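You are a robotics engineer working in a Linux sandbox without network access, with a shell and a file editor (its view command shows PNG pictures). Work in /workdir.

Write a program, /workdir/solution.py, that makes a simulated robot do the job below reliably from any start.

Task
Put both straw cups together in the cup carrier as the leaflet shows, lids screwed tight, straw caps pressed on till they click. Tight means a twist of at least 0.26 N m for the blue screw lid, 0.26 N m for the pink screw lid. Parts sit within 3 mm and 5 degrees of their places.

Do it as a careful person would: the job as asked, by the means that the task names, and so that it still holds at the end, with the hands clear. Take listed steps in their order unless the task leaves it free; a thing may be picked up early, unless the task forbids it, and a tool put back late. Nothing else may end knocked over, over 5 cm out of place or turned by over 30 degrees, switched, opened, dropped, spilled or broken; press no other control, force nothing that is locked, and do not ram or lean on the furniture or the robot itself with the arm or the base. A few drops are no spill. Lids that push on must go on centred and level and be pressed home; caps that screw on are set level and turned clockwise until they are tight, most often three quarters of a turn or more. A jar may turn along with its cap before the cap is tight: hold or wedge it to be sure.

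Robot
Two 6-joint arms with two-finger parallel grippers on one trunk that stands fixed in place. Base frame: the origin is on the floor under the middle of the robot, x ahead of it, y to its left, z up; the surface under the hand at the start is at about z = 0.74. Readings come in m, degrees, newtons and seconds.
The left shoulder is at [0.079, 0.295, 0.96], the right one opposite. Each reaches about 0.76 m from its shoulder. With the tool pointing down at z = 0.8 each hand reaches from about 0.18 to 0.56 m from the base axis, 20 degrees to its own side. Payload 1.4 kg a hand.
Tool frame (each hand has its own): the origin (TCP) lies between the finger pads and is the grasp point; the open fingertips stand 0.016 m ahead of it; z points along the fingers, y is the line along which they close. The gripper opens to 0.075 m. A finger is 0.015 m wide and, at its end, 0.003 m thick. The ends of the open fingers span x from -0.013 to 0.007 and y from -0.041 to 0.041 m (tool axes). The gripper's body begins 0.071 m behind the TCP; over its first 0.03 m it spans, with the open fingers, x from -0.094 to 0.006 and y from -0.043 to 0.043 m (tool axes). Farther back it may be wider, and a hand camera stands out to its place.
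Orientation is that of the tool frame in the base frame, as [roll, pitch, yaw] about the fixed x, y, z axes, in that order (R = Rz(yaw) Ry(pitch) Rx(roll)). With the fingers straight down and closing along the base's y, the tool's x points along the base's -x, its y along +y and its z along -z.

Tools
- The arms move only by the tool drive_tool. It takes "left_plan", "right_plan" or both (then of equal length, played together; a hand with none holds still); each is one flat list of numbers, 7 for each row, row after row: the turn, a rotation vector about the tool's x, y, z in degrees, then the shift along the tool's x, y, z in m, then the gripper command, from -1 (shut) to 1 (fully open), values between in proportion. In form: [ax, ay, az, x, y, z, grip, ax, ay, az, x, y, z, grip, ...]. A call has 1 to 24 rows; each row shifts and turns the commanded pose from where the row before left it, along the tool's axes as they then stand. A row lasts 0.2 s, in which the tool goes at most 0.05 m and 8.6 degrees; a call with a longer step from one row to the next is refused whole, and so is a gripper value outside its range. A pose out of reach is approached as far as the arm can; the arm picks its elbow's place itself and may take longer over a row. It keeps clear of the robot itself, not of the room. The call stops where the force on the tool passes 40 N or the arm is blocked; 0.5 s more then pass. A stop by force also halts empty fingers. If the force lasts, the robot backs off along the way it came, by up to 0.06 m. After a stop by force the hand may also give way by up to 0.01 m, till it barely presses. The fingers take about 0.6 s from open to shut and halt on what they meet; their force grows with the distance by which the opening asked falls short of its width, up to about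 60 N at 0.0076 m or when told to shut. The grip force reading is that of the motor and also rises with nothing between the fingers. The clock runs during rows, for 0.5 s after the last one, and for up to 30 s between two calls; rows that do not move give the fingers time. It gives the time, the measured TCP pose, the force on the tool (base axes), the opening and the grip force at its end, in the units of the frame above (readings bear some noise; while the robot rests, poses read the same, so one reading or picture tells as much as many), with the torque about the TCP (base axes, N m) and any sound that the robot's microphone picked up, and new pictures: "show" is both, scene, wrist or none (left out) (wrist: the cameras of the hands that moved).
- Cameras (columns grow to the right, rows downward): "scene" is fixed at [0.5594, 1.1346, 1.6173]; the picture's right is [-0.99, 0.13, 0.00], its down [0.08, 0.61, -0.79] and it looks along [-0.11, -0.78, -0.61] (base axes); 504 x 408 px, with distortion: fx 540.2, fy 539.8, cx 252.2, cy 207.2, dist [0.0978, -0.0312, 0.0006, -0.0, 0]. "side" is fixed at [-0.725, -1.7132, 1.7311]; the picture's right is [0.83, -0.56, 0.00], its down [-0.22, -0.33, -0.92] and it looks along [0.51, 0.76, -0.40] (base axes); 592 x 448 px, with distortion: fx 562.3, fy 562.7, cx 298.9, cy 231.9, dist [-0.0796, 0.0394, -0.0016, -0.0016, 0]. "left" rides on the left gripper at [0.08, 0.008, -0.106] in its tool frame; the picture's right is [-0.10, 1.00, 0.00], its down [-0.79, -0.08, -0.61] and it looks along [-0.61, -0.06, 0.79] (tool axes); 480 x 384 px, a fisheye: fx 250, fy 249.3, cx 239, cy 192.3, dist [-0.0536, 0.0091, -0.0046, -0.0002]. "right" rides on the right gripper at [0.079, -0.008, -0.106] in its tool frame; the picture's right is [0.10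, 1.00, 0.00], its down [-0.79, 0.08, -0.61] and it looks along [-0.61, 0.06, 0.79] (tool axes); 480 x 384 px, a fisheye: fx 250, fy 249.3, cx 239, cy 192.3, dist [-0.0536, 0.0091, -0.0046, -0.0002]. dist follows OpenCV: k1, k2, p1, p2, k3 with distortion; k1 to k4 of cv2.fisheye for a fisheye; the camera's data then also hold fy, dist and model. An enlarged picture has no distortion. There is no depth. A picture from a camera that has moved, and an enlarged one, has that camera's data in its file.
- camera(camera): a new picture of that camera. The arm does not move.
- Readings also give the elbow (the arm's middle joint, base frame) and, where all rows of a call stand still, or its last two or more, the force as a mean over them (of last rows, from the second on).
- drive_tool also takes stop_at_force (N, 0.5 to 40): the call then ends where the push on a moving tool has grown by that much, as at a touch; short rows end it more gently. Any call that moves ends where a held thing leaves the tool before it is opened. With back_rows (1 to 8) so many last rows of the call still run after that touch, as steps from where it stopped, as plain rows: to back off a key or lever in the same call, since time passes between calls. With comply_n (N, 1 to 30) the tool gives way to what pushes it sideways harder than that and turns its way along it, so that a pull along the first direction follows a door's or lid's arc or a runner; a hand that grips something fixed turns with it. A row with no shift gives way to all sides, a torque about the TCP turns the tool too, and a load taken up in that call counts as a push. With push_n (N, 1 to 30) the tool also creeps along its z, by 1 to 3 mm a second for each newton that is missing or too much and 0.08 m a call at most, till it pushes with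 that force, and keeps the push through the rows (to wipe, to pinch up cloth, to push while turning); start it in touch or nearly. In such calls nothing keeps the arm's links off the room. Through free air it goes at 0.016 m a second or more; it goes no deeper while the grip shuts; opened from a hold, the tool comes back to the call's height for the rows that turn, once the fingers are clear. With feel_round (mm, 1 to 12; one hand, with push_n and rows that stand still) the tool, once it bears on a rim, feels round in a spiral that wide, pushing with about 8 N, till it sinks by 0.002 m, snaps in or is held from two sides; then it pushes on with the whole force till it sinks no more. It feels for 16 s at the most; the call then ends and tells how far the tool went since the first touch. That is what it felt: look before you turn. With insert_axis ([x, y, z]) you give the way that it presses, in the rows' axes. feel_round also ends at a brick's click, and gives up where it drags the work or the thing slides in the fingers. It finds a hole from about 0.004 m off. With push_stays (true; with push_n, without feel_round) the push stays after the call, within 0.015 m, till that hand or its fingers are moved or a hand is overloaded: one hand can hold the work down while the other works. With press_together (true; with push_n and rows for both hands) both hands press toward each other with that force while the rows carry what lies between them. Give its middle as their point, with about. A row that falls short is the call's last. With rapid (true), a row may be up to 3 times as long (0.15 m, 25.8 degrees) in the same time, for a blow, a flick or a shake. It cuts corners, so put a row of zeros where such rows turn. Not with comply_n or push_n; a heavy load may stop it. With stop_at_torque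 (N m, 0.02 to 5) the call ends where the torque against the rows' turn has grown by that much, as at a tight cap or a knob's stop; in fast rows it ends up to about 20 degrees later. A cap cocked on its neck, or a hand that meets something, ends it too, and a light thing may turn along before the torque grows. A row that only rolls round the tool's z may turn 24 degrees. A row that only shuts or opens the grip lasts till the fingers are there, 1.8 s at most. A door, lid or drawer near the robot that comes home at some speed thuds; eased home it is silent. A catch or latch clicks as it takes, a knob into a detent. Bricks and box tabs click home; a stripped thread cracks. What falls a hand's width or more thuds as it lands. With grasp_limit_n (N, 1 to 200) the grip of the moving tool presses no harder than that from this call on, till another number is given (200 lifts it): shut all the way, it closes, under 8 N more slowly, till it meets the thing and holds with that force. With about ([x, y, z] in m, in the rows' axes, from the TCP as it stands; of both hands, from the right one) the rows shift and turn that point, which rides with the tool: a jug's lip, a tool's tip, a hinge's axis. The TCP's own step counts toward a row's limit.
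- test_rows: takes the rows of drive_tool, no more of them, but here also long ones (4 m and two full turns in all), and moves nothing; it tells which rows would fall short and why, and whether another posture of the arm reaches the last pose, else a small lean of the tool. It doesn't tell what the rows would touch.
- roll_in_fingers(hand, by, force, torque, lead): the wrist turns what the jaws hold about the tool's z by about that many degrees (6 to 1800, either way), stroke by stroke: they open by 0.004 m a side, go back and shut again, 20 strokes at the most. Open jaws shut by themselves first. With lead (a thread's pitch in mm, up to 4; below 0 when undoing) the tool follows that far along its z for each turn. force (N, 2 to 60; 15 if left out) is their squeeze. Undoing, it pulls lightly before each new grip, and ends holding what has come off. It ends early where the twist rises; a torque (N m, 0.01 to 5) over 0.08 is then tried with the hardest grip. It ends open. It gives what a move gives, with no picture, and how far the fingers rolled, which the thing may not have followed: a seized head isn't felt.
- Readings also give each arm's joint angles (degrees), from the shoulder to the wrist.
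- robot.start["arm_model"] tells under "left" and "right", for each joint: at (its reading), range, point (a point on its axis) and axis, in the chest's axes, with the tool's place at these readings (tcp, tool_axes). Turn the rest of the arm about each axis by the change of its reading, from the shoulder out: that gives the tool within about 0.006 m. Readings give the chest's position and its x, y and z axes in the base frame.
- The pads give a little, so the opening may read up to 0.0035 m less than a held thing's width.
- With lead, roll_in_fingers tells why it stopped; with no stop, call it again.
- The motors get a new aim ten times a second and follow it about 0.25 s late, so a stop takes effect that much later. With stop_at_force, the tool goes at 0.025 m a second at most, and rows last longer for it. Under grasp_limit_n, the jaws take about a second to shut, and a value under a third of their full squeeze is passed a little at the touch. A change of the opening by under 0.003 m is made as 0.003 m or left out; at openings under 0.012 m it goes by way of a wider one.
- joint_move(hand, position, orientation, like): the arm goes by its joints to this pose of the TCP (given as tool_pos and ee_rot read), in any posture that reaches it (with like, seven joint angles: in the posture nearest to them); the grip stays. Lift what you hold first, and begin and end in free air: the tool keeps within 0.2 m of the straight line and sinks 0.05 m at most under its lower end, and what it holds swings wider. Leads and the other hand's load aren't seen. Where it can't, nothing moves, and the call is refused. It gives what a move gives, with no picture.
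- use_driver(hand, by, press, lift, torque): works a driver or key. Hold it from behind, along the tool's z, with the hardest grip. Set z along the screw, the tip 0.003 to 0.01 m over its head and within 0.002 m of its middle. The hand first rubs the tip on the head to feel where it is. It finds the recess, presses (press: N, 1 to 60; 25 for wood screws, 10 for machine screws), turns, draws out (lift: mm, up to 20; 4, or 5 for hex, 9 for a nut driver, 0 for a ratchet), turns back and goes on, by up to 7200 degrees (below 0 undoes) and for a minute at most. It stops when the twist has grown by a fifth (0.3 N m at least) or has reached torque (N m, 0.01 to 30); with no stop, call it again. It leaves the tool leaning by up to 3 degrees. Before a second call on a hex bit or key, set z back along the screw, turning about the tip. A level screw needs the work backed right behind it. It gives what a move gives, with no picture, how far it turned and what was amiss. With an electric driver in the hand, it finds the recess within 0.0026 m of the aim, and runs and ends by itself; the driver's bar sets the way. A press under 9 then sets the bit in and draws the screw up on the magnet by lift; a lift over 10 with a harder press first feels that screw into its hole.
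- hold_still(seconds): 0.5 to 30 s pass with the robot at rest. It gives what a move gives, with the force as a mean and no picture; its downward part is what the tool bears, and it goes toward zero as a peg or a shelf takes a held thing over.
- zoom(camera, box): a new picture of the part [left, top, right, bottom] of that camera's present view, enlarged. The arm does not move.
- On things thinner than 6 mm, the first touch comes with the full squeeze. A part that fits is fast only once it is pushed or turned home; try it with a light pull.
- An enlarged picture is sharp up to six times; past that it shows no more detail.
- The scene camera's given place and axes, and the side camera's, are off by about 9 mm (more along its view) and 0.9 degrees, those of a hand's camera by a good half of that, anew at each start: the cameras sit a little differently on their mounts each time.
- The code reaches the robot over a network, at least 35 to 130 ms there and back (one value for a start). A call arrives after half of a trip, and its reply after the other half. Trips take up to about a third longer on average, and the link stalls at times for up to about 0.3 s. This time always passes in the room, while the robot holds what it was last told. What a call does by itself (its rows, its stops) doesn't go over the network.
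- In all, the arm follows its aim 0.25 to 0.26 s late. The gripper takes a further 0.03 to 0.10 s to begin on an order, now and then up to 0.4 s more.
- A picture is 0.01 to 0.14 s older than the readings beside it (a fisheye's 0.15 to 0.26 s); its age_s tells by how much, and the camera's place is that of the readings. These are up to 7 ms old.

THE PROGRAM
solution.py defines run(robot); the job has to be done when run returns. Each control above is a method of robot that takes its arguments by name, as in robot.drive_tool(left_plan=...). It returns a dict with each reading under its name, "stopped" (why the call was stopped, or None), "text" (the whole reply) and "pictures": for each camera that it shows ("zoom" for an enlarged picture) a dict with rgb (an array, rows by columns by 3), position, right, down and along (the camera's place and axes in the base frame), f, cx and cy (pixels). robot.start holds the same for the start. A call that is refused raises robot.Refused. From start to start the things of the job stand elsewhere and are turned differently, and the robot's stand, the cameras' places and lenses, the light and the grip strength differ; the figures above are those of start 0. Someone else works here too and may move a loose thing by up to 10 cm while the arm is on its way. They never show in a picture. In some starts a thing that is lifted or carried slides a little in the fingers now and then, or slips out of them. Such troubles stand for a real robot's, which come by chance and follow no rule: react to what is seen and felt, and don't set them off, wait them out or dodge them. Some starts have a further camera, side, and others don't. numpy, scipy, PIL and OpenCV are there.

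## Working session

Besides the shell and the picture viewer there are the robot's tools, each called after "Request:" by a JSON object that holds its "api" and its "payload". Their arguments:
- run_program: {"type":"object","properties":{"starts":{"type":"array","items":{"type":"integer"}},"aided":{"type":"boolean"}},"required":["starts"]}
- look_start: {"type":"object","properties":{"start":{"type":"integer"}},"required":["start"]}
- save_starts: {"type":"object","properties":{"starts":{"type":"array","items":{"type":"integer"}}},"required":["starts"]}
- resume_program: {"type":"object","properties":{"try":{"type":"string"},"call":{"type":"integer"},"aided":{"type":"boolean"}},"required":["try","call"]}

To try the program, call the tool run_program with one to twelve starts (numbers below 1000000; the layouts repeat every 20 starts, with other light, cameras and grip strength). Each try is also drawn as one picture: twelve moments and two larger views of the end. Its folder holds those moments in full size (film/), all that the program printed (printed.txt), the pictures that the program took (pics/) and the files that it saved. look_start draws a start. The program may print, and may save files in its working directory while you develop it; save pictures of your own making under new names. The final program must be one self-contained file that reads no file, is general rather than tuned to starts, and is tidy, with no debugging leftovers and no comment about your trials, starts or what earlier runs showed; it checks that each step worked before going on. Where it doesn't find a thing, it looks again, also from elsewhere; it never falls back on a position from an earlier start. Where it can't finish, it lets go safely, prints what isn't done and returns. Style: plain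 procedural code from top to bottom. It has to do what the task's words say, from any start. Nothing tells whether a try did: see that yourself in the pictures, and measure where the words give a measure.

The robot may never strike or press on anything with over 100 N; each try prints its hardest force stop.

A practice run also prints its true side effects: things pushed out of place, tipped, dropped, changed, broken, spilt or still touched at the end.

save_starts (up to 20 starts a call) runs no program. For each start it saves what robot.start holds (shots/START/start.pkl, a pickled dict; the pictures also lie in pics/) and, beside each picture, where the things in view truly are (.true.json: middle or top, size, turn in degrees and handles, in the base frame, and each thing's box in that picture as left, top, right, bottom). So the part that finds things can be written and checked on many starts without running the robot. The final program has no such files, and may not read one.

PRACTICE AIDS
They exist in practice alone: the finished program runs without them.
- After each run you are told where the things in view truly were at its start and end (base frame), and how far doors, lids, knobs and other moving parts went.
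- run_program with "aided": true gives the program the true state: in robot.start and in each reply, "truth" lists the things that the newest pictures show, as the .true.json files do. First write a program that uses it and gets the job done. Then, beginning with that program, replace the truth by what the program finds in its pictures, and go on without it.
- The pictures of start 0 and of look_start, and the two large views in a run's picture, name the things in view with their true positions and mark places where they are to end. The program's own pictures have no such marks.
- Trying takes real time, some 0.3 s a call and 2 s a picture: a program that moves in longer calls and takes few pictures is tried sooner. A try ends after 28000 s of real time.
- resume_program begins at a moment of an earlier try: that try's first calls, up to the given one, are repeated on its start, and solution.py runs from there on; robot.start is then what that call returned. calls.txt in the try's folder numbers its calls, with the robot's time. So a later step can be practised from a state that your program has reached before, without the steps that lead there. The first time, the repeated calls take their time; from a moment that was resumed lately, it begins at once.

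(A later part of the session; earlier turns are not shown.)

```bash
cd /workdir; cat src/f_plan.py src/h_job.py
```

```text
# ---------------------------------------------------------------- choosing grips
# A part is pinched across its axis at some height, a little ahead of the TCP. Tilt is the angle
# between the fingers and that axis, spin the turn about it. A lying cap that can't be reached so
# is pinched askew, and laid down elsewhere.

Grip = namedtuple("Grip", "hand height tilt skew", defaults=[0])

PINCH = 0.009
PINCH_HEIGHT = {"bumper": 0.025, "cup": 0.066, "basket": 0.075, "lid": 0.012, "straw": 0.1262, "cap": 0.015}
WIDTH = {"bumper": 0.059, "cup": 0.052, "basket": 0.047, "lid": 0.058, "straw": 0.008, "cap": 0.018}
# How high a part's foot sits over that of the part it goes on, and how far above that it meets the opening.
SEAT = {"bumper": 0.005, "cup": 0.004, "basket": 0.0244, "lid": 0.082, "straw": -0.054, "cap": 0.1145}
ENTRY = {"bumper": 0.0116, "cup": 0.028, "basket": 0.0696, "lid": 0.0215, "straw": 0.084, "cap": 0.0155}
HOVER = 0.04
# A cup is held at these heights from its lid's foot, by a hand that comes down from higher up.
HOLD_HEIGHTS = (-0.039, -0.031, -0.023, -0.017)
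HOLD_TILTS = (-75, -67, -60, -52, -45, -38)
HOLD_HOVER = 0.075
SHORT_STROKE = 10
TILTS = range(-180, 180, 5)
SKEW_COST = {0: 0, 90: 3, 30: 8, 60: 8, 120: 8, 150: 8}


def seat_of(name):
    """The pose in which a part is to be set on its base."""
    kind, (p, R) = things[name]["kind"], things[BASE[name]]["pose"]
    if kind == "cap":
        return point_on((p, R), SEAT[kind]), R
    if kind == "bumper":
        across = POCKET[0] * (-1 if things[name]["colour"] == "blue" else 1)
        p = p + R @ [across / 1000, POCKET[1] / 1000, 0]
    return p + SEAT[kind] * UP, np.eye(3)


def home_pose(name):
    """The pose of a part that is home: a lid may be high on its thread, and a straw keeps its lean."""
    p, R = seat_of(name)
    if things[name]["kind"] == "straw":
        R = things[name]["pose"][1]
        p = p + STRAW_PIVOT * (UP - R[:, 2])
    return p + thread_left(name) * UP, R


def mouth_of(name):
    """The pose in which a part meets its opening; for a cap that is on, that in which it rests on an upright straw."""
    if things[name]["on"]:
        return shifted(seat_of(BASE[name]), (SEAT["cap"] + PROUD["cap"]) * UP)
    seat = seat_of(name)
    return point_on(seat, ENTRY[things[name]["kind"]]), seat[1]


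def way_out(kind, base):
    """How far a part must be lifted to be clear of what it rests on."""
    return ENTRY[kind] + 0.015 if base not in (None, "stand") else 0.05 if base else 0.03


def axis_frame(R):
    """A round part's orientation with a spin that depends on its axis alone."""
    if R[2, 2] > 0.7:
        return swing(UP, R[:, 2])
    if R[2, 2] < -0.7:
        return swing(-UP, R[:, 2]) @ about("y", 180)
    return about("z", np.degrees(np.arctan2(R[1, 2], R[0, 2]))) @ about("y", angle(R[:, 2], UP))


def grasp_pose(pose, grip, spin):
    """The tool pose for a grip on a part, with the fingertips kept off the table."""
    R = about("z", grip.skew) @ axis_frame(pose[1]) @ about("z", spin) @ about("y", -grip.tilt) @ FINGERS_DOWN
    p = point_on(pose, grip.height) - PINCH * R[:, 2]
    return p + max(0, TABLE + 0.001 - p[2] - 0.0155 * R[2, 2] + 0.006 * abs(R[2, 0])) * UP, R


def opening(kind, skew=0):
    return min(WIDE_OPEN, WIDTH[kind] + (0.027 if skew else 0.018))


def joint_strain(hand, poses):
    """The joints for some tool poses, and what speaks against them; infinite where they can't be had."""
    joints, room = [], 90
    for pose in poses:
        joints.append(joints_for(hand, pose))
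        room = min(room, joint_room(joints[-1]))
        if room < 3:
            return np.inf, joints
    return max(0, 14 - room) ** 2 / 25 + (joints[0][4] / 45) ** 2 + (joints[0][5] / 100) ** 2, joints


def crowding(hand, joints, gap, world, touching):
    free = 1000 * min(clearance(hand, q, gap, world, touching) for q in joints)
    return max(0, 24 - free) ** 2 / 40 if free > 3 else np.inf


def grips_at(name, pose, base, grips):
    """For each of the grips that can hold a part at a pose on a base, and over it: the least cost and its spin.

    Grips like those that the part has had before cost more, so that a new try goes another way.
    """
    kind, touching, best = things[name]["kind"], [name] + stack_under(base), {}
    others = [thing for other, thing in known().items() if other not in touching]
    worlds = {hand: obstacles(hand, [name]) for hand in HANDS}
    lifts = np.array([0, 1, 0.5]) * max(HOVER, way_out(kind, base))
    watched = point_on(pose, ENTRY[kind] if base else PINCH_HEIGHT[kind])
    for grip in grips:
        hand, options = grip.hand, []
        stale = sum(old._replace(tilt=grip.tilt) == grip and abs(old.tilt - grip.tilt) <= 10 for old in things[name]["tried"])
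        for spin in range(-180, 180, 15 if abs(pose[1][2, 2]) > 0.7 else 180):
            tool = grasp_pose(pose, grip, spin)
            if tool[1][2, 2] < 0.4:
                options.append((*joint_strain(hand, [shifted(tool, lift * UP) for lift in lifts]), spin, tool))
        for cost, joints, spin, tool in sorted(options, key=lambda option: option[0]):
            if cost >= best.get(grip, [np.inf])[0]:
                break
            if joints[0][2] < 60:
                cost += max(0, 44 - true_joints(hand, tool)[2]) ** 2 / 12
            eye = compose(shifted(tool, lifts[1] * UP), arms[hand]["mount"])[0]
            cost += crowding(hand, joints, opening(kind, grip.skew), worlds[hand], touching) + stale ** 2 / 2
            cost += 6 * hidden(watched[None], eye, others)[0] + ((angle(tool[1][:, 2], -UP) - 10) / 35) ** 2
            if cost < best.get(grip, [np.inf])[0]:
                best[grip] = cost, spin
    return best


def best_transfer(here, there):
    """The cost of the cheapest grip that serves at two places, and that grip; infinite if there is none."""
    return min([(here[grip][0] + there[grip][0] + SKEW_COST[grip.skew], grip) for grip in here if grip in there],
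               default=(np.inf, None))


def free_spots(name):
    """Roomy places on the table within easy reach, the best first."""
    world = obstacles("left", [name])
    spots = np.array([(x, y) for x in np.arange(0.27, 0.6, 0.025) for y in np.arange(-0.45, 0.46, 0.025)])
    room = np.array([distances(np.array([[*spot, TABLE + 0.01, 0], [*spot, TABLE + 0.09, 0]]), world).min() for spot in spots])
    near = np.linalg.norm(spots - things[name]["pose"][0][:2], axis=1)
    merit = np.minimum(room, 0.11) - 0.15 * np.hypot(spots[:, 0] - 0.38, 0.5 * spots[:, 1]) - 0.05 * near
    chosen = []
    for i in np.argsort(-merit):
        if room[i] > 0.03 + max(WIDTH[things[name]["kind"]], PROFILE[things[name]["kind"]][-1][1] / 1000) / 2:
            if all(np.linalg.norm(spots[i] - other) > 0.09 for other in chosen):
                chosen.append(spots[i])
    return chosen[:8]


def plan_move(name):
    """The grip and spin with which to pick a part, and where to lay it down first if that grip can't take it home."""
    part = things[name]
    kind, pose = part["kind"], part["pose"]
    height = PINCH_HEIGHT[kind]
    if pose[1][2, 2] < -0.7:
        height = min(height, PROFILE[kind][-1][1] / 1000 - 0.018)
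    grips = [Grip(hand, height, tilt) for hand in HANDS for tilt in TILTS]
    here, home = grips_at(name, pose, part["on"], grips), grips_at(name, seat_of(name), BASE[name], grips)
    (cost, grip), relay = best_transfer(here, home), None
    if cost > 12:
        if kind == "cap" and abs(pose[1][2, 2]) < 0.7:
            here.update(grips_at(name, pose, part["on"], [g._replace(skew=skew) for g in grips for skew in SKEW_COST if skew]))
        grips = sorted(here, key=lambda g: here[g][0] + SKEW_COST[g.skew])[:25] + list(home)
        rests = [] if upright(part) else [(heading, 90) for heading in range(0, 360, 30)]
        rests += [(0, 0)] * (kind not in SLENDER)
        for spot in free_spots(name):
            for rest in rests:
                place = resting(kind, spot, *rest)
                there = grips_at(name, place, None, set(grips))
                first, candidate = best_transfer(here, there)
                total = first + 6 + min(40, best_transfer(there, home)[0])
                if total < cost:
                    cost, grip, relay = total, candidate, place
            if relay and cost < 14 + here[grip][0] + SKEW_COST[grip.skew]:
                break
    if cost == np.inf:
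        raise Trouble("no hand can move it")
    trace("plan", name, round(cost, 1), grip, here[grip][1], relay and relay[0])
    return grip, here[grip][1], relay


def stations(name, grips, hover):
    """Where a hand can come down on a lid or its cup: for each grip and spin, the room, the strain and the arm's spheres."""
    hand, found = grips[0].hand, {}
    world, touching = obstacles(hand), [f"{things[name]['colour']} {kind}" for kind in ("bumper", "cup", "basket", "lid")]
    for grip, spin in product(grips, range(0, 360, 10)):
        tool = grasp_pose(things[name]["pose"], grip, spin)
        cost, joints = joint_strain(hand, [shifted(tool, lift * UP) for lift in (0, hover / 2, hover)])
        if cost < np.inf and joint_room(joints[0]) > 4:
            room = min(clearance(hand, q, WIDE_OPEN, world, touching) for q in joints)
            if room > 0.002:
                shapes = [arm_spheres(hand, q, WIDE_OPEN) for q in joints[::2]]
                found[grip, spin] = room, cost, np.array([np.vstack([body[4:], fingers[::3]]) for body, fingers in shapes])
    return found


def plan_stroke(name):
    """The grip for a long stroke that turns a lid, and its first and last spin."""
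    options = []
    for grip in (Grip(hand, PINCH_HEIGHT["lid"], tilt) for hand in HANDS for tilt in range(0, 50, 10)):
        free, length = stations(name, [grip], HOVER), 0
        for spin in range(720, 0, -10):
            room, cost, _ = free.get((grip, spin % 360), (0, 0, None))
            length = length + 10 if room > 0.01 and cost < 5 else 0
            options.append((min(length, 200) - abs(grip.tilt - 10) + length / 100, grip, spin + length - 10, spin))
    _, grip, first, last = max(options)
    if first - last < 30:
        raise Trouble("no hand can turn it")
    return grip, first, last


def plan_tightening(name):
    """The grips and spins for one hand to hold a cup and for the other to give its lid a short stroke, if there is room."""
    options = []
    for holder in HANDS:
        holds = stations(name, [Grip(holder, *way) for way in product(HOLD_HEIGHTS, HOLD_TILTS)], HOLD_HOVER)
        turns = stations(name, [Grip(other_hand(holder), PINCH_HEIGHT["lid"], tilt) for tilt in range(-45, 70, 10)], HOVER)
        spheres = np.reshape([turn[2] for turn in turns.values()], (-1, 4))
        for hold, (room, cost, own) in holds.items() if turns else ():
            gaps = spacing(spheres, own[0]).reshape(len(turns), -1).min(1) - berth["arms"]
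            rooms = {turn: min(room, gap, turns[turn][0], 0.02) for turn, gap in zip(turns, gaps) if gap > 0.002}
            for grip, spin in rooms:
                least = min(rooms.get((grip, (spin - back) % 360), 0) for back in range(0, SHORT_STROKE + 1, 10))
                strain = cost + turns[grip, spin][1] + abs(grip.tilt - 15) / 15
                options += [(least - strain / 3000, least, *hold, grip, spin)] if least > 0.006 else []
    trace("tightening", max(options, default=None))
    return max(options, default=())[2:]


# ---------------------------------------------------------------- the job

def recover(robot, name):
    """After a trouble, free the fingers unless they carry the part, and take the hands up."""
    part = things[name]
    for hand in HANDS:
        if arms[hand]["watching"]:
            park(robot, hand)
    if part["held"] and not part["on"]:
        lift_out(robot, name)
        check_hold(robot, name)
        return
    if part["held"]:
        let_go(robot, name, opening(part["kind"]))
    heights = {hand: true_pose(hand)[0][2] - TABLE for hand in HANDS}
    low = sorted((hand for hand in HANDS if heights[hand] < 0.21), key=heights.get)
    for hand in low[::-1]:
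        set_gap(robot, hand, max(arms[hand]["gap"], opening(part["kind"])))
        rise(robot, hand, max(0.04, 0.13 - heights[hand]))
        if hand != low[0]:
            park(robot, hand)


def advance(robot, name, stuck):
    """Do the next thing that a part needs. Returns whether it needs nothing more."""
    part = things[name]
    for other in (stack_under(BASE[name]) + stack_under(name))[::-1]:
        if things[other]["lost"] or other == name and not part["held"] and not upright(part):
            find(robot, other)
    if part["held"]:
        (put_aside if stuck else insert)(robot, name)
        return False
    for other, thing in things.items():
        if thing["lost"] and not thing.get("sought") and other != "leaflet":
            thing["sought"] = True
            find(robot, other)
    part["home"] = settled(name)
    if not part["home"]:
        grip, spin, relay = plan_move(name)
        pick(robot, name, grip, spin)
        heard.clear()
        if relay:
            set_down(robot, name, [relay])
        else:
            insert(robot, name)
    elif part["kind"] == "lid" and part["turned"] < FREE_TURNING:
        screw(robot, name)
    elif part["kind"] == "lid" and not part.get("tight"):
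        plan, neighbour = plan_tightening(name), f"{COLOURS[1 - COLOURS.index(part['colour'])]} cup"
        if plan:
            tighten(robot, name, *plan)
        elif not things[neighbour]["home"] or not persist(robot, neighbour, clear_away):
            raise Trouble("there is no room for both hands")
    elif part["kind"] == "cap" and (not snapped() or angle(part["pose"][1][:, 2], UP) > 1.4 + 0.3 * part["pressed"]):
        click(robot, name)
    else:
        return True
    return False


def clear_away(robot, name, stuck):
    """Do the next thing to stand a cup aside, with what is in it. Returns whether it stands aside."""
    cup = things[name]
    cup["home"] = False
    if cup["held"]:
        put_aside(robot, name)
    elif cup["lost"]:
        find(robot, name)
    elif cup["on"] and not stuck:
        pick(robot, name, *plan_move(name)[:2])
    return not cup["on"] and not cup["held"]


def persist(robot, name, step):
    """Repeat a step with a part till it is done, starting afresh after each trouble. Returns whether that worked."""
    troubles = 0
    for _ in range(14):
        try:
            if troubles:
                recover(robot, name)
            done, troubles = step(robot, name, troubles >= 3), 0
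            trace("STATE", name, done)
            if done:
                return True
        except (Trouble, robot.Refused, np.linalg.LinAlgError) as trouble:
            print(f"{name}: {trouble}")
            troubles += 1
            if troubles == 6:
                break
    with suppress(Trouble, robot.Refused):
        recover(robot, name)
        if things[name]["held"]:
            put_aside(robot, name)
    with suppress(Trouble, robot.Refused):
        if things[name]["held"]:
            things[name]["lost"] = True
            let_go(robot, name, WIDE_OPEN)
    return False


def run(robot):
    for hand in HANDS:
        q = joints_read(robot.start, hand)
        arms[hand] = dict(q=q, aim=q + SAG, lag=np.zeros(6), travel=np.zeros(6), gap=WIDE_OPEN, grip=1.0,
                          mount=nominal_mount(hand), watching=False)
        arms[hand]["told"] = told_mount(hand, robot.start["pictures"][hand])
    parts, done = [f"{colour} {kind}" for kind in PROFILE for colour in COLOURS], []
    try:
        survey(robot)
        trace("STATE", "surveyed")
        for name in parts:
            if BASE[name] in ["carrier", *done] and persist(robot, name, advance):
                done.append(name)
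            done = [other for other in done if things[other]["home"] or persist(robot, other, advance)]
        for hand in HANDS:
            park(robot, hand)
    except (Trouble, robot.Refused) as trouble:
        print(trouble)
    undone = [name for name in parts if name not in done]
    print("Not done: " + ", ".join(undone) if undone else "Both cups are together.")
```

```bash
cd /workdir; cat src/g_skills.py
```

```text
# ---------------------------------------------------------------- picking and setting

BUMPER_SQUEEZED = 0.051
GRIP_FORCE = {"cup": 30, "basket": 25, "lid": 40, "straw": 35, "cap": 30}
TOLERANCE = {"bumper": 0.001, "cup": 0.001, "basket": 0.0013, "lid": 0.0008, "straw": 0.0006, "cap": 0.0006}
# How far over its seat a part may come to rest before it is let go or fastened.
PROUD = {"bumper": 0, "cup": 0, "basket": 0.004, "lid": 0.0055, "straw": 0, "cap": 0.001}
# The depths at which a part is looked at as it goes in.
STAGES = {"bumper": (0.006,), "cup": (0.006, 0.016), "basket": (0.006, 0.016), "lid": (0.006,),
          "straw": (0.006, 0.016, 0.074), "cap": (0.006,)}
# Where to aim, in millimetres across and along the jaws, as one try follows another.
AIMS = [(0, 0), (0, 0), (1, 0), (-1, 0), (0, 1), (0, -1), (2, 0), (-2, 0)]


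def pinch_point(tool):
    return tool[0] + PINCH * tool[1][:, 2]


def close_up(name, point):
    return point, WIDTH[things[name]["kind"]] / 2 + 0.018


def reach(robot, hand, goal):
    """Move to a pose through free air, and again while the readings say that it was missed."""
    for within in (0.0016, 0.0016, 0.0018, 0.0022, 0.0026, 0.003):
        if np.linalg.norm(pinch_point(true_pose(hand)) - pinch_point(goal)) < within:
            return
        move(robot, hand, goal)
    if np.linalg.norm(pinch_point(true_pose(hand)) - pinch_point(goal)) > 0.008:
        raise Trouble(f"the {hand} hand does not get there")


def expect(robot, name, hand, *spots):
    """Look at a part that stands somewhere. It has to show, unless it lies behind something."""
    part, seen = things[name], look(robot, hand, *spots)
    eye = compose(true_pose(hand), arms[hand]["mount"])[0]
    others = [thing for other, thing in known().items() if other != name]
    behind = not part["on"] and hidden(edges_of(part, eye)[0], eye, others).mean() > 0.5
    if part["lost"] or name not in seen and not behind:
        part["lost"] = True
        raise Trouble("it is not where it was")


def holding(hand, kind):
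    return kind == "bumper" or arms[hand]["gap"] > WIDTH[kind] - 0.0055


def pinch(robot, name, grip, force):
    """Shut the fingers on a part, which then rides with the hand."""
    part, hand = things[name], grip.hand
    if part["kind"] == "bumper":
        set_gap(robot, hand, BUMPER_SQUEEZED)
    else:
        shut(robot, hand, force)
    if not holding(hand, part["kind"]):
        part["lost"] = True
        raise Trouble("the fingers missed it")
    p, R = compose(inverse(true_pose(hand)), part["pose"])
    part.update(held=hand, grip=grip, in_hand=(p - point_on((p, R), grip.height) * [0, 1, 0], R), pivot=grip.height, loose=3)


def let_go(robot, name, gap):
    part = things[name]
    hand = part["held"]
    part.update(held=None, pivot=0, doubt=freedom(part, 2, 8))
    jostled(name)
    set_gap(robot, hand, gap)


def approach(robot, name, grip, spin, hover=HOVER):
    """Bring the open fingers round a part. The other hand makes room, unless it holds something."""
    hand = grip.hand

    def over(height):
        return shifted(grasp_pose(things[name]["pose"], grip, spin), height * UP)

    if arms[other_hand(hand)]["grip"] > -1:
        park(robot, other_hand(hand))
    arms[hand]["grip"] = 2 * opening(things[name]["kind"], grip.skew) / WIDE_OPEN - 1
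    travel(robot, hand, over(hover))
    expect(robot, name, hand, (pinch_point(over(0)), 0.05))
    if np.linalg.norm((true_pose(hand)[0] - over(0)[0])[:2]) > 0.004:
        move(robot, hand, over(hover - 0.008))
    move(robot, hand, over(0.002))
    expect(robot, name, hand)
    reach(robot, hand, over(0))


def check_hold(robot, name, *spots):
    """Look at a held part and make sure that it is still there. Returns the names of the things seen."""
    part = things[name]
    hand, kind = part["held"], part["kind"]
    if kind == "straw" and part["loose"] > 0.5:
        spots += ((point_on(held_pose(name), 0.11), 0.025),)
    seen = look(robot, hand, *spots) if holding(hand, kind) else []
    if name not in seen and part["loose"] < 1 and holding(hand, kind) and arms[hand]["squeeze"] > 0.3:
        part["loose"] = 3
        seen = look(robot, hand, *spots)
    if not holding(hand, kind) or kind == "bumper" and name not in seen:
        part.update(pose=resting(kind, pinch_point(true_pose(hand))), lost=True)
        let_go(robot, name, opening(kind))
        raise Trouble("it has slipped out of the fingers")
    return seen


def held_pose(name):
    return compose(true_pose(things[name]["held"]), things[name]["in_hand"])


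def pick(robot, name, grip, spin):
    """Grip a part and lift it clear."""
    part = things[name]
    part["tried"].append(grip)
    approach(robot, name, grip, spin)
    pinch(robot, name, grip, GRIP_FORCE.get(part["kind"]))
    jostled(name)
    lift = way_out(part["kind"], part["on"]) * (part["pose"][1][:, 2] if part["on"] == BASE[name] else UP)
    part.update(on=None, turned=0)
    move(robot, grip.hand, shifted(true_pose(grip.hand), lift), 0.07)
    check_hold(robot, name, close_up(name, held_pose(name)[0]))


def tool_for(name, pose, like):
    """The tool pose, turned much like another, that puts a held part at a pose."""
    p, R = things[name]["in_hand"]
    turned = swing(like[1] @ R[:, 2], pose[1][:, 2]) @ like[1]
    return pose[0] - turned @ p, turned


def withdraw(robot, name):
    """Let go of a part, take the fingers up and see how it has come to rest."""
    part = things[name]
    hand, height = part["held"], PINCH_HEIGHT[part["kind"]]
    let_go(robot, name, max(arms[hand]["gap"], WIDTH[part["kind"]]) + 0.014)
    rise(robot, hand, 0.035)
    if part["on"]:
        part.update(pivot=height, doubt=doubt_of([2, 2, 0], [2, 2, 2]))
    expect(robot, name, hand, close_up(name, point_on(part["pose"], height)))


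def set_down(robot, name, places):
    """Leave a held part on the table, at the first of some poses that the hand can reach."""
    part = things[name]
    hand, grip = part["held"], part["grip"]
    for pose in places:
        for _, spin in grips_at(name, pose, None, [grip]).values():
            travel(robot, hand, shifted(grasp_pose(pose, grip, spin), 0.025 * UP))
            check_hold(robot, name)
            follow(robot, {hand: line(hand, shifted(grasp_pose(pose, grip, spin), -0.001 * UP))}, 0.04)
            part["pose"] = pose
            withdraw(robot, name)
            return
    raise Trouble("there is no place to set it down")


def put_aside(robot, name):
    """Leave a held part at any free place, standing if it can stand."""
    kind, spots = things[name]["kind"], free_spots(name)
    rests = [(heading, 90) for heading in range(0, 360, 30)]
    rests.insert(len(rests) * (kind == "straw"), (0, 0))
    set_down(robot, name, (resting(kind, spot, *rest) for rest in rests for spot in spots))


def landing(name, aim):
    """Where a held part's foot lands beside a point if the shoulder alone lowers it, and its height over it.

    Also how a degree of each joint changes these three, and the foot's shift for each metre of height.
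    """
    hand, foot = things[name]["held"], held_pose(name)[0]
    points, axes, _ = chain(hand, joints_for(hand, true_pose(hand)))
    moves = np.radians(np.cross(axes, foot - points))
    arc = moves[1] / moves[1, 2]
    along_arc = np.eye(3) - np.outer(arc * [1, 1, 0], UP)
    return along_arc @ (foot - aim), moves @ along_arc.T, arc


def nudge(robot, hand, offset, effects):
    """Cancel a small offset with the one or two joints that can do so most exactly."""
    options = []
    for joints in [*combinations((0, 2, 3, 4, 5), 1), *combinations((0, 2, 3, 4, 5), 2)]:
        turns, lever = np.zeros(6), effects[list(joints), :2]
        turns[list(joints)] = np.linalg.solve(lever @ lever.T + 0.0004 ** 2 * np.eye(len(joints)), -lever @ offset[:2])
        after = offset + turns @ effects
        slop = (turns != 0) * np.where(turns * arms[hand]["lag"] > 0, 0.04, 0.1) * np.linalg.norm(effects[:, :2], axis=1)
        spoilt = np.r_[after[:2], slop, 0.0003 * turns, max(0, abs(after[2] - 0.0045) - 0.002)]
        options.append((spoilt @ spoilt, turns))
    turns = min(options, key=lambda option: option[0])[1]
    trace("   nudge", 1000 * offset, turns)
    turn_joints(robot, hand, turns)
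    arms[hand]["aim"] = arms[hand]["q"] + arms[hand]["lag"] + SAG


def watch_mouth(robot, name):
    """Look at a held part and at the opening that it is to enter. Returns the pose in which it meets that."""
    seen = check_hold(robot, name, close_up(name, mouth_of(name)[0]))
    if lost(BASE[name]) or not set(seen) & set(stack_under(BASE[name])):
        things["carrier"]["lost"] = True
        raise Trouble("its place is not where it was")
    return mouth_of(name)


def align(robot, name, like, bias=0):
    """Bring a held part just over its opening, looking at both until they line up."""
    hand, kind = things[name]["held"], things[name]["kind"]
    for _ in range(5):
        aim, R = shifted(watch_mouth(robot, name), bias)
        offset, _, arc = landing(name, aim)
        miss, lean = np.hypot(*offset[:2]), angle(held_pose(name)[1][:, 2], R[:, 2])
        trace("align", name, 1000 * offset, round(lean, 1), "in hand", 1000 * point_on(things[name]["in_hand"], things[name]["pivot"]))
        if miss > 0.045:
            raise Trouble("its place has moved")
        if miss > 0.004 or lean > 2.5 or not 0.001 < offset[2] < 0.008:
            over = tool_for(name, (aim + 0.0045 * arc, R), like)
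            if (miss > 0.005 or lean > 4) and not things[name]["on"]:
                move(robot, hand, shifted(over, 0.007 * UP))
            move(robot, hand, over, 0.05)
        elif miss < TOLERANCE[kind]:
            return
        for _ in range(3):
            offset, effects, _ = landing(name, aim)
            if np.hypot(*offset[:2]) < 0.6 * TOLERANCE[kind]:
                break
            nudge(robot, hand, offset, effects)


def sink(robot, name, depth):
    """Lower a lined-up part by the shoulder alone, to so deep in its opening."""
    for most in (0.016, 0.004):
        offset, effects, _ = landing(name, mouth_of(name)[0])
        if depth + offset[2] > 0.0015:
            turn_joints(robot, things[name]["held"], np.eye(6)[1] * -min(depth + offset[2], most) / effects[1, 2])


def enter(robot, name, like):
    """Lower a lined-up part into its opening and on to its seat. Returns whether it got there."""
    part = things[name]
    hand, kind = part["held"], part["kind"]
    for depth in STAGES[kind]:
        if depth == STAGES[kind][0]:
            sink(robot, name, depth)
        else:
            follow(robot, {hand: line(hand, tool_for(name, shifted(mouth_of(name), -depth * UP), like))}, 0.05)
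        part["loose"] = 0.7
        jostled(BASE[name], 0.7)
        miss = -watch_mouth(robot, name)[0] + held_pose(name)[0]
        trace("entering", name, 1000 * miss, arms[hand]["force"])
        if miss[2] > -max(0.0015, depth - 0.008) or np.hypot(*miss[:2]) > 0.005 + 0.08 * max(0, depth - 0.016):
            return False
    for slack in (0.003, 0.006):
        follow(robot, {hand: line(hand, tool_for(name, shifted(seat_of(name), -0.001 * UP), like))}, 0.06)
        trace("down", name, 1000 * (held_pose(name)[0] - seat_of(name)[0]), arms[hand]["force"])
        if (held_pose(name)[0] - seat_of(name)[0])[2] < PROUD[kind] + slack:
            return True
    return False


def lift_out(robot, name):
    """Take a held part up till it is clear of its opening."""
    part = things[name]
    above = held_pose(name)[0] - seat_of(name)[0]
    lift = way_out(part["kind"], BASE[name]) - above[2] if np.hypot(*above[:2]) < 0.05 else 0
    rise(robot, part["held"], max(lift, 0.012))
    part["loose"] = 3
    jostled(BASE[name])


def insert(robot, name):
    """Carry a held part to its opening, put it in and let go."""
    part, seat = things[name], seat_of(name)
    axis = part["in_hand"][1][:, 2]
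    grip = part["grip"]._replace(tilt=np.degrees(np.arctan2(-axis[0], -axis[2])))
    ways = {} if grip.skew else grips_at(name, seat, BASE[name], [grip])
    if not ways:
        raise Trouble("this grip does not reach its place")
    like = grasp_pose(seat, grip, ways[grip][1])
    travel(robot, part["held"], tool_for(name, shifted(seat, way_out(part["kind"], BASE[name]) * UP), like))
    if part["kind"] in SLENDER:
        stand_by(robot, name)
    part["loose"] = 3
    jaws = unit(like[1][:, 1] * [1, 1, 0])
    for across, along in AIMS:
        align(robot, name, like, (across * np.cross(UP, jaws) + along * jaws) / 1000)
        if enter(robot, name, like):
            part.update(pose=shifted(seat_of(name), thread_left(name) * UP), on=BASE[name])
            withdraw(robot, name)
            return
        lift_out(robot, name)
    raise Trouble("it does not go in")


def settled(name):
    """Whether a part rests on its seat. If so, the map takes the part's height and axis from that."""
    part, seat = things[name], seat_of(name)
    kind = part["kind"]
    height = STRAW_PIVOT if kind == "straw" else PINCH_HEIGHT[kind]
    miss, lean = point_on(part["pose"], height) - point_on(seat, height), angle(part["pose"][1][:, 2], seat[1][:, 2])
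    if part["on"] == BASE[name]:  # dev
        trace("settled?", name, 1000 * miss, round(lean, 1), round(angle(part["pose"][1][:, 2], UP), 1))
    astray = np.hypot(*miss[:2]) > (0.008 if kind == "lid" else 0.004)
    amiss = astray or abs(miss[2] - PROUD[kind] / 2) > PROUD[kind] / 2 + 0.004 or lean > (8 if kind in SLENDER else 5)
    if part["on"] != BASE[name] or amiss and not part["turned"]:
        return False
    part.update(pose=shifted(home_pose(name), miss * [1, 1, 0]), pivot=0, doubt=freedom(part, 1))
    return True


# ---------------------------------------------------------------- fastening
# A lid is run down its thread with one hand; once it is snug, the cup turns along. Then the other
# hand holds the cup. The twist that is read holds the wrist's friction too, so twice the least is asked.

TIGHT = 0.26
THREAD_TURN = 455
THREAD_HEIGHT = 0.0045
FREE_TURNING = 560


def thread_left(name):
    """How far a lid has yet to sink on its thread."""
    part = things[name]
    return (part["kind"] == "lid") * THREAD_HEIGHT * max(0, 1 - part.get("turned", 0) / THREAD_TURN)


def arc(name, grip, first, last):
    """The path along which a grip turns round a lid."""
    spins = np.linspace(first, last, 2 + int(abs(last - first) / 3))
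    return {grip.hand: [joints_for(grip.hand, grasp_pose(things[name]["pose"], grip, spin)) for spin in spins]}


def regrip(robot, name, grip, spin, first):
    """Let go of a lid and take the fingers back to where a stroke begins."""
    let_go(robot, name, WIDE_OPEN)
    move_freely(robot, arc(name, grip, spin, first))
    expect(robot, name, grip.hand)
    reach(robot, grip.hand, grasp_pose(things[name]["pose"], grip, first))


def screw(robot, name):
    """Turn a lid clockwise in long strokes, pressing the cup down so that it stays."""
    lid = things[name]
    grip, first, last = plan_stroke(name)
    trace("screw", grip, first, last)
    approach(robot, name, grip, first)
    while True:
        pinch(robot, name, grip, 60)
        last = max(last, first - 20 - FREE_TURNING + lid["turned"])
        follow(robot, arc(name, grip, first, last), force=14)
        trace("   turned", arms[grip.hand]["force"], arms[grip.hand]["torque"])
        lid["turned"] += first - last
        lid["pose"] = np.r_[lid["pose"][0][:2], seat_of(name)[0][2] + thread_left(name)], np.eye(3)
        unload(robot, grip.hand)
        trace("stroke", lid["turned"], lid["pose"][0])
        if lid["turned"] >= FREE_TURNING:
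            break
        regrip(robot, name, grip, last, first)
    withdraw(robot, name)


def wring(robot, poses, twist):
    """Command the holding and the turning hand to their poses, each set ahead by its side of a twist."""
    aims = {}
    for (hand, pose), side in zip(poses.items(), (-1, 1)):
        q = true_joints(hand, pose)
        aims[hand] = np.linspace(arms[hand]["aim"], q + SAG + deflection(hand, q, 0, side * twist), 3)[1:]
        arms[hand]["lag"] = np.zeros(6)
    send(robot, aims)


def tighten(robot, name, hold, side, grip, first):
    """Hold a cup with one hand and turn its lid with the other, step by step, until it is tight."""
    lid, holder, hand = things[name], hold.hand, grip.hand
    approach(robot, name, hold, side, HOLD_HOVER)
    shut(robot, holder, 35)
    jostled(name)
    if not holding(holder, "cup"):
        raise Trouble("the fingers missed its cup")
    approach(robot, name, grip, first)
    for _ in range(15):
        pinch(robot, name, grip, 60)
        fixed, (p, R), axis, twist = true_pose(holder), true_pose(hand), lid["pose"][0], 0
        for turn in range(3, SHORT_STROKE + 4, 2):
            wring(robot, {holder: fixed, hand: (axis + about("z", -turn) @ (p - axis), about("z", -turn) @ R)}, twist)
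            twist = max(0, arms[hand]["torque"][2])
            trace("   wring", turn, arms[hand]["force"], arms[hand]["torque"], arms[holder]["force"], arms[holder]["torque"], arms[hand]["gap"], arms[holder]["gap"], 1000 * (true_pose(holder)[0] - fixed[0]), 1000 * (true_pose(hand)[0] - p))
            if twist > 2 * TIGHT:
                lid["tight"] = True
                break
        wring(robot, {holder: fixed, hand: true_pose(hand)}, 0)
        trace("stroke", turn, twist)
        if lid.get("tight"):
            break
        regrip(robot, name, grip, first - turn, first)
    withdraw(robot, name)
    park(robot, hand)
    set_gap(robot, holder, WIDE_OPEN)
    rise(robot, holder, HOLD_HOVER)


def click(robot, name):
    """Take a cap anew from above, set its straw upright and press, ever harder, until the cap is heard to snap on."""
    cap = things[name]
    ways = grips_at(name, cap["pose"], cap["on"], [Grip(hand, 0.013, tilt) for hand in HANDS for tilt in range(-20, 60, 5)])
    if not ways:
        raise Trouble("no hand can press it")
    grip = min(ways, key=lambda grip: ways[grip][0] + abs(grip.tilt - 5) / 5)
    hand = grip.hand
    trace("click", grip, ways[grip])
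    approach(robot, name, grip, ways[grip][1])
    pinch(robot, name, grip, 50)
    stand_by(robot, name)
    align(robot, name, true_pose(hand))
    sink(robot, name, 0.0005)
    things[BASE[name]]["pose"] = seat_of(BASE[name])
    cap["pose"], pose = seat_of(name), true_pose(hand)
    if not snapped():
        for force in (12, 20, 28, 34, 39):
            press(robot, hand, force, pose)
            trace("   press", force, arms[hand]["force"])
            if snapped() or arms[hand]["force"][2] > 34:
                break
        unload(robot, hand, pose)
    cap["pressed"] += 1
    withdraw(robot, name)


def snapped():
    return any("snap" in sound or "click" in sound for sound in heard)
```

```bash
cd /workdir; cat src/e_find.py
```

```text
# ---------------------------------------------------------------- finding things

WANTED = {"carrier": ("carrier", "white"), "stand": ("stand", "wood"), "leaflet": ("leaflet", "white"),
          **{f"{colour} {kind}": (kind, "white" if kind == "basket" else colour) for colour in COLOURS for kind in PROFILE}}
BASE = {f"{colour} {kind}": f"{colour} {base}" if base else "carrier" for colour in COLOURS
        for kind, base in zip(PROFILE, (None, "bumper", "cup", "cup", "lid", "straw"))}
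WORK_AREA = (np.array([0.18, -0.64]), np.array([0.85, 0.64]))
LYING_LEAN = {"basket": 3.7, "straw": 1.4}
LEAFLET_LEAN = 60
STRAW_HOLE = np.array([0.03, 0, 0.005])
# Where the left hand first looks from, the right one opposite: x, y, z, tip outward, turn.
SURVEY = [(0.34, 0.39, 0.975, 0, 0), (0.48, 0.37, 0.99, 15, 0), (0.47, 0.14, 0.99, 15, 0),
          (0.35, 0.13, 0.98, 0, 0), (0.36, 0.17, 0.95, 10, -75)]
# The ways to look at a spot: tip outward, turn, how far to one side it shows, and distance.
OUTLOOKS = (0, 15, 30, 42, 55), (0, -20, 20, -40, 40, -80, 80), (0, -20, 20), (0.19, 0.23, 0.28, 0.34, 0.41)
SEARCH_SPOTS = [np.array([x, y, TABLE]) for x in (0.28, 0.46, 0.64) for y in (-0.5, -0.25, 0, 0.25, 0.5)]


def resting(kind, spot, heading=0, tip=0):
    """The pose of a round part on the table, tipped by 0, 90 or 180 degrees toward a heading."""
    radii, heights = np.transpose(PROFILE[kind]) / 1000
    R = about("z", heading) @ about("y", tip - (tip == 90) * LYING_LEAN.get(kind, 0))
    lowest = (heights * R[2, 2] - radii * np.hypot(*R[:2, 2])).min()
    return np.array([*(spot[:2] - R[:2, 2] * heights[-1] / 2), TABLE - lowest]), R


def colour_map(picture, colour):
    tone = tones(picture["image"])[..., CHANNEL[colour]]
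    return picture["free"] * (cv2.morphologyEx(tone, cv2.MORPH_TOPHAT, np.ones((13, 13))) if colour == "white" else tone)


def patches(view, colour, height):
    """The patches of a colour as they would lie at a height: middle, area and heading of each."""
    picture, camera = view["pictures"][0], compose(view["tool"], view["mount"])
    if colour not in picture:
        tone, picture[colour] = colour_map(picture, colour), []
        for level in (0.35, 0.6, 0.9):
            mask = cv2.morphologyEx((tone > level).view(np.uint8), cv2.MORPH_CLOSE, np.ones((5, 5)))
            outlines = cv2.findContours(mask, cv2.RETR_LIST, cv2.CHAIN_APPROX_SIMPLE)[0]
            picture[colour] += [outline[:, 0] for outline in outlines if cv2.contourArea(outline) > 20]
    for outline in picture[colour]:
        points = on_level(picture, camera, outline, TABLE + height)[:, :2]
        m = cv2.moments(cv2.convexHull(1000 * points.astype(np.float32)))
        spot = np.array([m["m10"], m["m01"]]) / max(m["m00"], 1) / 1000
        slant = np.linalg.norm(spot - camera[0][:2]) / (camera[0][2] - TABLE - height)
        if slant < 1.6 and (spot > WORK_AREA[0]).all() and (spot < WORK_AREA[1]).all():
            yield spot, m["m00"], np.degrees(np.arctan2(2 * m["mu11"], m["mu20"] - m["mu02"])) / 2, slant


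def guesses(view, kind, colour):
    """Poses that a thing may have at the start, going by the patches of colour in a view."""
    if kind == "carrier":
        for label, side in zip(COLOURS, (-1, 1)):
            for spot, area, heading, _ in patches(view, label, CARRIER[2] / 1000):
                for R in (about("z", heading), about("z", heading + 180)) if 300 < area < 1000 else ():
                    yield np.r_[spot, TABLE] - R @ [side * POCKET[0] / 1000, np.mean(LABEL[1:]) / 1000, 0], R
    elif kind == "leaflet":
        R = about("z", -90) @ about("x", LEAFLET_LEAN)
        for label, across in zip(COLOURS, LEAFLET_DISC):
            disc = R @ [across / 1000, LEAFLET_DISC[2] / 1000, 0]
            for spot, area, _, _ in patches(view, label, disc[2]):
                if 1000 < area < 5000 and spot[0] > 0.55:
                    yield np.r_[spot - disc[:2], TABLE], R
    elif kind == "stand":
        for spot, area, heading, _ in patches(view, colour, STAND[2] / 2000):
            if 5000 < area < 18000:
                R = about("z", heading)
                yield np.r_[spot, TABLE], R @ about("z", 180 * (R[:, 0] @ things["stand"]["pose"][1][:, 0] < 0))
    elif kind == "cap":
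        yield from lying_guesses(view, kind, colour)
    elif kind != "straw":
        width, length = 2 * max(PROFILE[kind])[0], PROFILE[kind][-1][1]
        for spot, area, _, slant in patches(view, colour, length / 2000):
            if 0.45 < area / (0.79 * width ** 2 + width * length * slant) < 1.5:
                yield resting(kind, spot)
        for spot, area, _, _ in patches(view, colour, length / 1000) if kind in ("cup", "basket") else ():
            if 0.3 < area / (0.79 * width ** 2) < 1.4:
                yield resting(kind, spot)


def lying_guesses(view, kind, colour):
    width, length = 2 * max(PROFILE[kind])[0], PROFILE[kind][-1][1]
    for spot, area, heading, slant in patches(view, colour, width / 2000):
        if 0.4 < area / (width * length * np.hypot(1, slant)) < 1.7:
            for turn in range(0, 360, 180 if length > 1.5 * width else 60):
                yield resting(kind, spot, heading + turn, 90)


def wider_guesses(view, name):
    """More poses for a thing that was lost: as it last was, lying, or on either end wherever its colour shows."""
    (kind, colour), (p, R), last = WANTED[name], things[name]["pose"], middle(things[name])
    if kind not in PROFILE:
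        yield p, R
        return
    for turn in (0, 180):
        yield resting(kind, last, np.degrees(np.arctan2(R[1, 2], R[0, 2])) + turn, 90)
    yield from lying_guesses(view, kind, colour)
    picture, camera = view["pictures"][0], compose(view["tool"], view["mount"])
    at, height = np.argwhere(colour_map(picture, colour) > 0.5)[::3, ::-1], TABLE + PROFILE[kind][-1][1] / 2000
    points = on_level(picture, camera, at, height)
    points = points[(np.linalg.norm(points - camera[0], axis=1) < 0.36) & ~hidden(points, camera[0], known().values())]
    cells, counts = np.unique(np.round(points[:, :2] / 0.016), axis=0, return_counts=True)
    for spot, tip in product([last, *0.016 * cells[np.argsort(-counts)[:50]]], (0, 180)):
        yield resting(kind, spot, 0, tip)


def perches(name):
    """What a part may rest on other than the table, and its poses there."""
    kind, base = things[name]["kind"], BASE.get(name)
    if kind == "straw" and not lost("stand"):
        for side in (-1, 1):
            yield "stand", (compose(things["stand"]["pose"], (STRAW_HOLE * [side, 1, 1], np.eye(3)))[0], np.eye(3))
    if "in_hand" in things[name] and not lost(base):
        for lift in (0, ENTRY[kind] / 2, ENTRY[kind]):
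            yield base, shifted(seat_of(name), lift * UP)


def overlaps(item):
    """Whether an item on the table stands where a known thing does."""
    spot = np.r_[middle(item), 0.004][None]
    return not item["on"] and any(distances(spot, boxes_of({name: thing})).min() < 0 for name, thing in known().items())


def search(views, name, more=()):
    """Fit a thing wherever the views suggest it. Returns the fitted items that hold up."""
    made_ready(views)
    (kind, colour), tried, found = WANTED[name], [], []
    axis, others = 2 if kind in PROFILE else 0, list(known(views[0]["hand"]).values())
    poses = [pose for view in views for pose in guesses(view, kind, colour)]
    for on, pose in [*perches(name), *((None, pose) for pose in [*poses, *more])]:
        item = dict(kind=kind, colour=colour, pose=pose, on=on, pivot=PROFILE[kind][-1][1] / 2000 if axis else 0)
        if overlaps(item) or not on and any(np.linalg.norm(pose[0] - p) < 0.008 and angle(pose[1][:, axis], R[:, axis]) < 25
                                            for p, R in tried):
            continue
        item["doubt"] = freedom(item, 1.5 if on else 12, 20) + (on == BASE.get(name, "")) * doubt_of([4, 4, 0], [2, 2, 4])
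        near = sorted(views, key=lambda view: -in_sight(view, item))
        tried.append(pose)
        for count in (1, 4)[:len(views)]:
            item.update(pose=pose, views=[dict(view) for view in near[:count]])
            widest = 5 if on == "stand" else 16 if np.linalg.norm(middle(item) - near[0]["tool"][0]) < 0.17 else 12
            fit(item["views"], made_ready(item["views"]), [item], widest, others)
            if support(item) < 0.3 or overlaps(item):
                break
        else:
            found.append(dict(item, name=name))
        tried.append(item["pose"])
    return found


def in_sight(view, thing):
    """A measure of how well a view shows a thing."""
    camera, picture = compose(view["tool"], view["mount"]), view["pictures"][0]
    points = edges_of(thing, camera[0])[0][::4]
    u, v = np.clip(pixels(picture, camera, points), 0, np.array(picture["free"].shape[::-1]) - 1).astype(int).T
    clear = picture["free"][v, u] & ~hidden(points, camera[0], known().values())
    return clear.sum() / max(1, len(clear)) / np.linalg.norm(middle(thing) - camera[0])


def merit(item):
    """How well an item fits; those on the neighbouring tables count for less."""
    return item["fitting"].sum() / (item["shown"].sum() + 40) - 4 * max(0, abs(item["pose"][0][1]) - 0.57)


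def anchor(views):
    """Find the carrier with each hand, which ties both to one map. Returns whether that worked."""
    best = []
    for hand in HANDS:
        found = [item for view in views if view["hand"] == hand for item in search([view], "carrier")]
        best.append(max(found, key=merit, default=None))
        if best[-1] is None or merit(best[-1]) < 0.45:
            return False
    things["carrier"].update(pose=best[0]["pose"], lost=False, doubt=freedom(best[0], 0.1, 0.1))
    for item in best:
        view = item["views"][0]
        tool = compose(things["carrier"]["pose"], compose(inverse(item["pose"]), view["tool"]))
        doubt = made_ready([view])
        view["tool"] = tool
        learn(fixes_from([view], doubt, fit([view], doubt, [dict(things["carrier"])], 5)))
    return True


def refit(views, widest):
    """Fit all known things and the views together, and learn the arms' errors anew from that."""
    made_ready(views)
    for view in views:
        view["expected"] = view["read"]
    postures, present = [view["posture"] for view in views], known().values()
    items = [dict(thing, doubt=freedom(thing, 40, 10)) for thing in present]
    doubt = covariance(postures, postures)
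    information = np.linalg.inv(fit(views, doubt, items, widest))
    information[:len(doubt), :len(doubt)] -= np.linalg.inv(doubt + 1e-12 * np.eye(len(doubt)))
    blocks = [information[i:i + 6, i:i + 6] for i in range(0, len(information), 6)]
    errors.clear()
    learn([dict(view["posture"], information=block, evidence=block @ twist_between(view["read"], view["tool"]))
           for view, block in zip(views, blocks)])
    for thing, item, block in zip(present, items, blocks[len(views):]):
        thing.update(pose=item["pose"], doubt=np.linalg.inv(block) + freedom(thing, 1, 0.5))


def adopt(item):
    name = item["name"]
    put(name, item["pose"])
    things[name].update(on=item["on"], lost=False, home=False, sought=False, pivot=0, doubt=freedom(item, 3, 5))
    jostled(name)


def identify(views, names):
    """Put into the map those of some lost things that the views show, the surest first."""
    for item in sorted([item for name in names for item in search(views, name)], key=merit, reverse=True):
        trace("   cand", item["name"], item["on"], item["pose"][0], item["pose"][1][:, 2], round(merit(item), 2), item["shown"])
        if things[item["name"]]["lost"] and merit(item) > 0.4 and not overlaps(item):
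            adopt(item)


def survey(robot):
    """Look over the table with both hands and make the map."""
    for name, (kind, colour) in WANTED.items():
        things[name] = dict(kind=kind, colour=colour, pose=(np.array([0.45, 0, 0]), np.eye(3)), doubt=np.zeros((6, 6)),
                            on=None, held=None, lost=True, home=False, tried=[], turned=0, pressed=0)
    views = [view_of(hand, [robot.start["pictures"][hand]]) for hand in HANDS]
    for offset in (0, -0.03, 0.02):
        for x, y, z, tip, turn in SURVEY:
            goals = {hand: (np.array([x + offset, y * SIDE[hand], z + abs(offset)]),
                            about("z", turn * SIDE[hand]) @ about("y", -tip) @ FINGERS_DOWN) for hand in HANDS}
            move_freely(robot, {hand: dense([arms[hand]["q"], joints_for(hand, goals[hand])]) for hand in HANDS}, still=2)
            views += [take_view(robot, hand) for hand in HANDS]
        for hand in HANDS:
            calibrate_camera(hand, [view["raw"][0] for view in views if view["hand"] == hand], WIDE_OPEN)
        if anchor(views):
            break
    else:
        raise Trouble("the carrier is nowhere to be seen")
    refit(views, 12)
    for kinds in (("leaflet", "stand", "cup", "bumper", "lid"), ("leaflet", "stand", *PROFILE)):
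        identify(views, [name for name, thing in things.items() if thing["lost"] and thing["kind"] in kinds])
        refit(views, 7)


def outlooks(hand, spot, world):
    """Tool poses that give a close view of a spot: for each, what speaks against it, the pose and the camera's place."""
    others = [thing for thing in known().values() if np.linalg.norm(middle(thing) - spot) > 0.01]
    load, out = load_spheres(hand), spot - arm_base(hand)
    for tip, turn, aside, distance in product(*OUTLOOKS):
        R = about("z", np.degrees(np.arctan2(out[1], out[0])) + turn) @ about("y", -tip) @ FINGERS_DOWN
        eye = spot - distance * R @ about("x", aside) @ about("y", -13)[:, 2]
        pose = eye - R @ arms[hand]["mount"][0], R
        cost, (q,) = joint_strain(hand, [pose])
        room = clearance(hand, q, WIDE_OPEN, world, load=load) if cost < np.inf and pose[0][2] > TABLE + 0.16 else 0
        if room > 0.025:
            cost += 40 * distance + 500 * max(0, 0.037 - room) + 6 * hidden(spot[None], eye, others)[0]
            yield cost + abs(aside) / 10 + abs(q - arms[hand]["q"]).max() / 60, pose, eye


def outlook(spot):
    """The hand and the tool pose that give the best close view of a spot."""
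    hands = [hand for hand in HANDS if held_by(hand)] or HANDS
    options = [(cost, hand, pose) for hand in hands for cost, pose, _ in outlooks(hand, spot, obstacles(hand))]
    return min(options, key=lambda option: option[0], default=(0, None, None))[1:]


def stand_by(robot, name):
    """Have the idle hand watch a held part over its seat from another side."""
    holder, seat, options = things[name]["held"], seat_of(name), []
    hand, spot = other_hand(holder), point_on(seat, PROFILE[things[name]["kind"]][-1][1] / 1000)
    world, drop = obstacles(hand, parked=False), np.r_[seat[0] - held_pose(name)[0], 0]
    world["arm"] = [np.vstack([spheres, spheres + drop]) + [0, 0, 0, 0.015] for spheres in world["arm"]]
    first_sight = unit(spot - compose(true_pose(holder), arms[holder]["mount"])[0])
    for cost, pose, eye in outlooks(hand, spot, world):
        cost += 12 * (unit(spot - eye) @ first_sight) ** 2 + ((angle(eye - spot, UP) - 58) / 12) ** 2
        options.append((cost + 10 * behind_spheres(spot[None], eye, world["arm"][0])[0], pose))
    if options:
        with suppress(Trouble):
            travel(robot, hand, min(options, key=lambda option: option[0])[1])
        arms[hand]["watching"] = True
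    trace("stand by", hand, len(options), *[(round(min(o[0] for o in options), 1), round(np.linalg.norm(e - spot), 2), round(angle(e - spot, UP)), round(angle(spot - e, first_sight))) for e in [compose(true_pose(hand), arms[hand]["mount"])[0]] if options])


def likeliest(view, name):
    """The fitted item that best explains what a view shows of a lost thing. All but caps are likelier to stand."""
    def weight(item):
        usual = item["on"] or (abs(item["pose"][1][2, 2]) < 0.7 if item["kind"] in SLENDER else upright(item))
        return (item["fitting"] - 0.45 * item["shown"]).sum() - (0 if usual else 0.12 * item["shown"].sum())

    return max((item for item in search([view], name, wider_guesses(view, name)) if merit(item) > 0.25), key=weight, default=None)


def find(robot, name):
    """Look for a thing, first where it was and then all over the table, until a close view shows it."""
    thing, visited = things[name], []
    spots = SEARCH_SPOTS + chance.uniform(-0.04, 0.04, 3) * [1, 1, 0]
    spots = sorted(spots, key=lambda spot: np.linalg.norm(spot - middle(thing)))
    if middle(thing)[2] > TABLE:
        spots.insert(0, middle(thing))
    while spots and len(visited) < 25:
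        spot = spots.pop(0)
        visited.append(spot)
        hand, pose = outlook(spot)
        if hand:
            park(robot, other_hand(hand))
            travel(robot, hand, pose)
            thing["lost"] = True
            view = take_view(robot, hand, [(spot, EXTENT[thing["kind"]] + 0.025)])
            take_in([view])
            item = likeliest(view, name)
            trace("   cand", name, *([item["on"], item["pose"][0], item["pose"][1][:, 2], round(merit(item), 2), item["shown"]] if item else []))
            if item and merit(item) > (0.5 if thing["kind"] == "basket" else 0.4):
                adopt(item)
            elif item and cdist([middle(item)], visited).min() > 0.03:
                spots.insert(0, middle(item))
        if not thing["lost"]:
            if np.linalg.norm(middle(thing) - spot) < 0.02:
                return
            spots.insert(0, middle(thing))
    raise Trouble(f"the {name} is nowhere to be seen")
```

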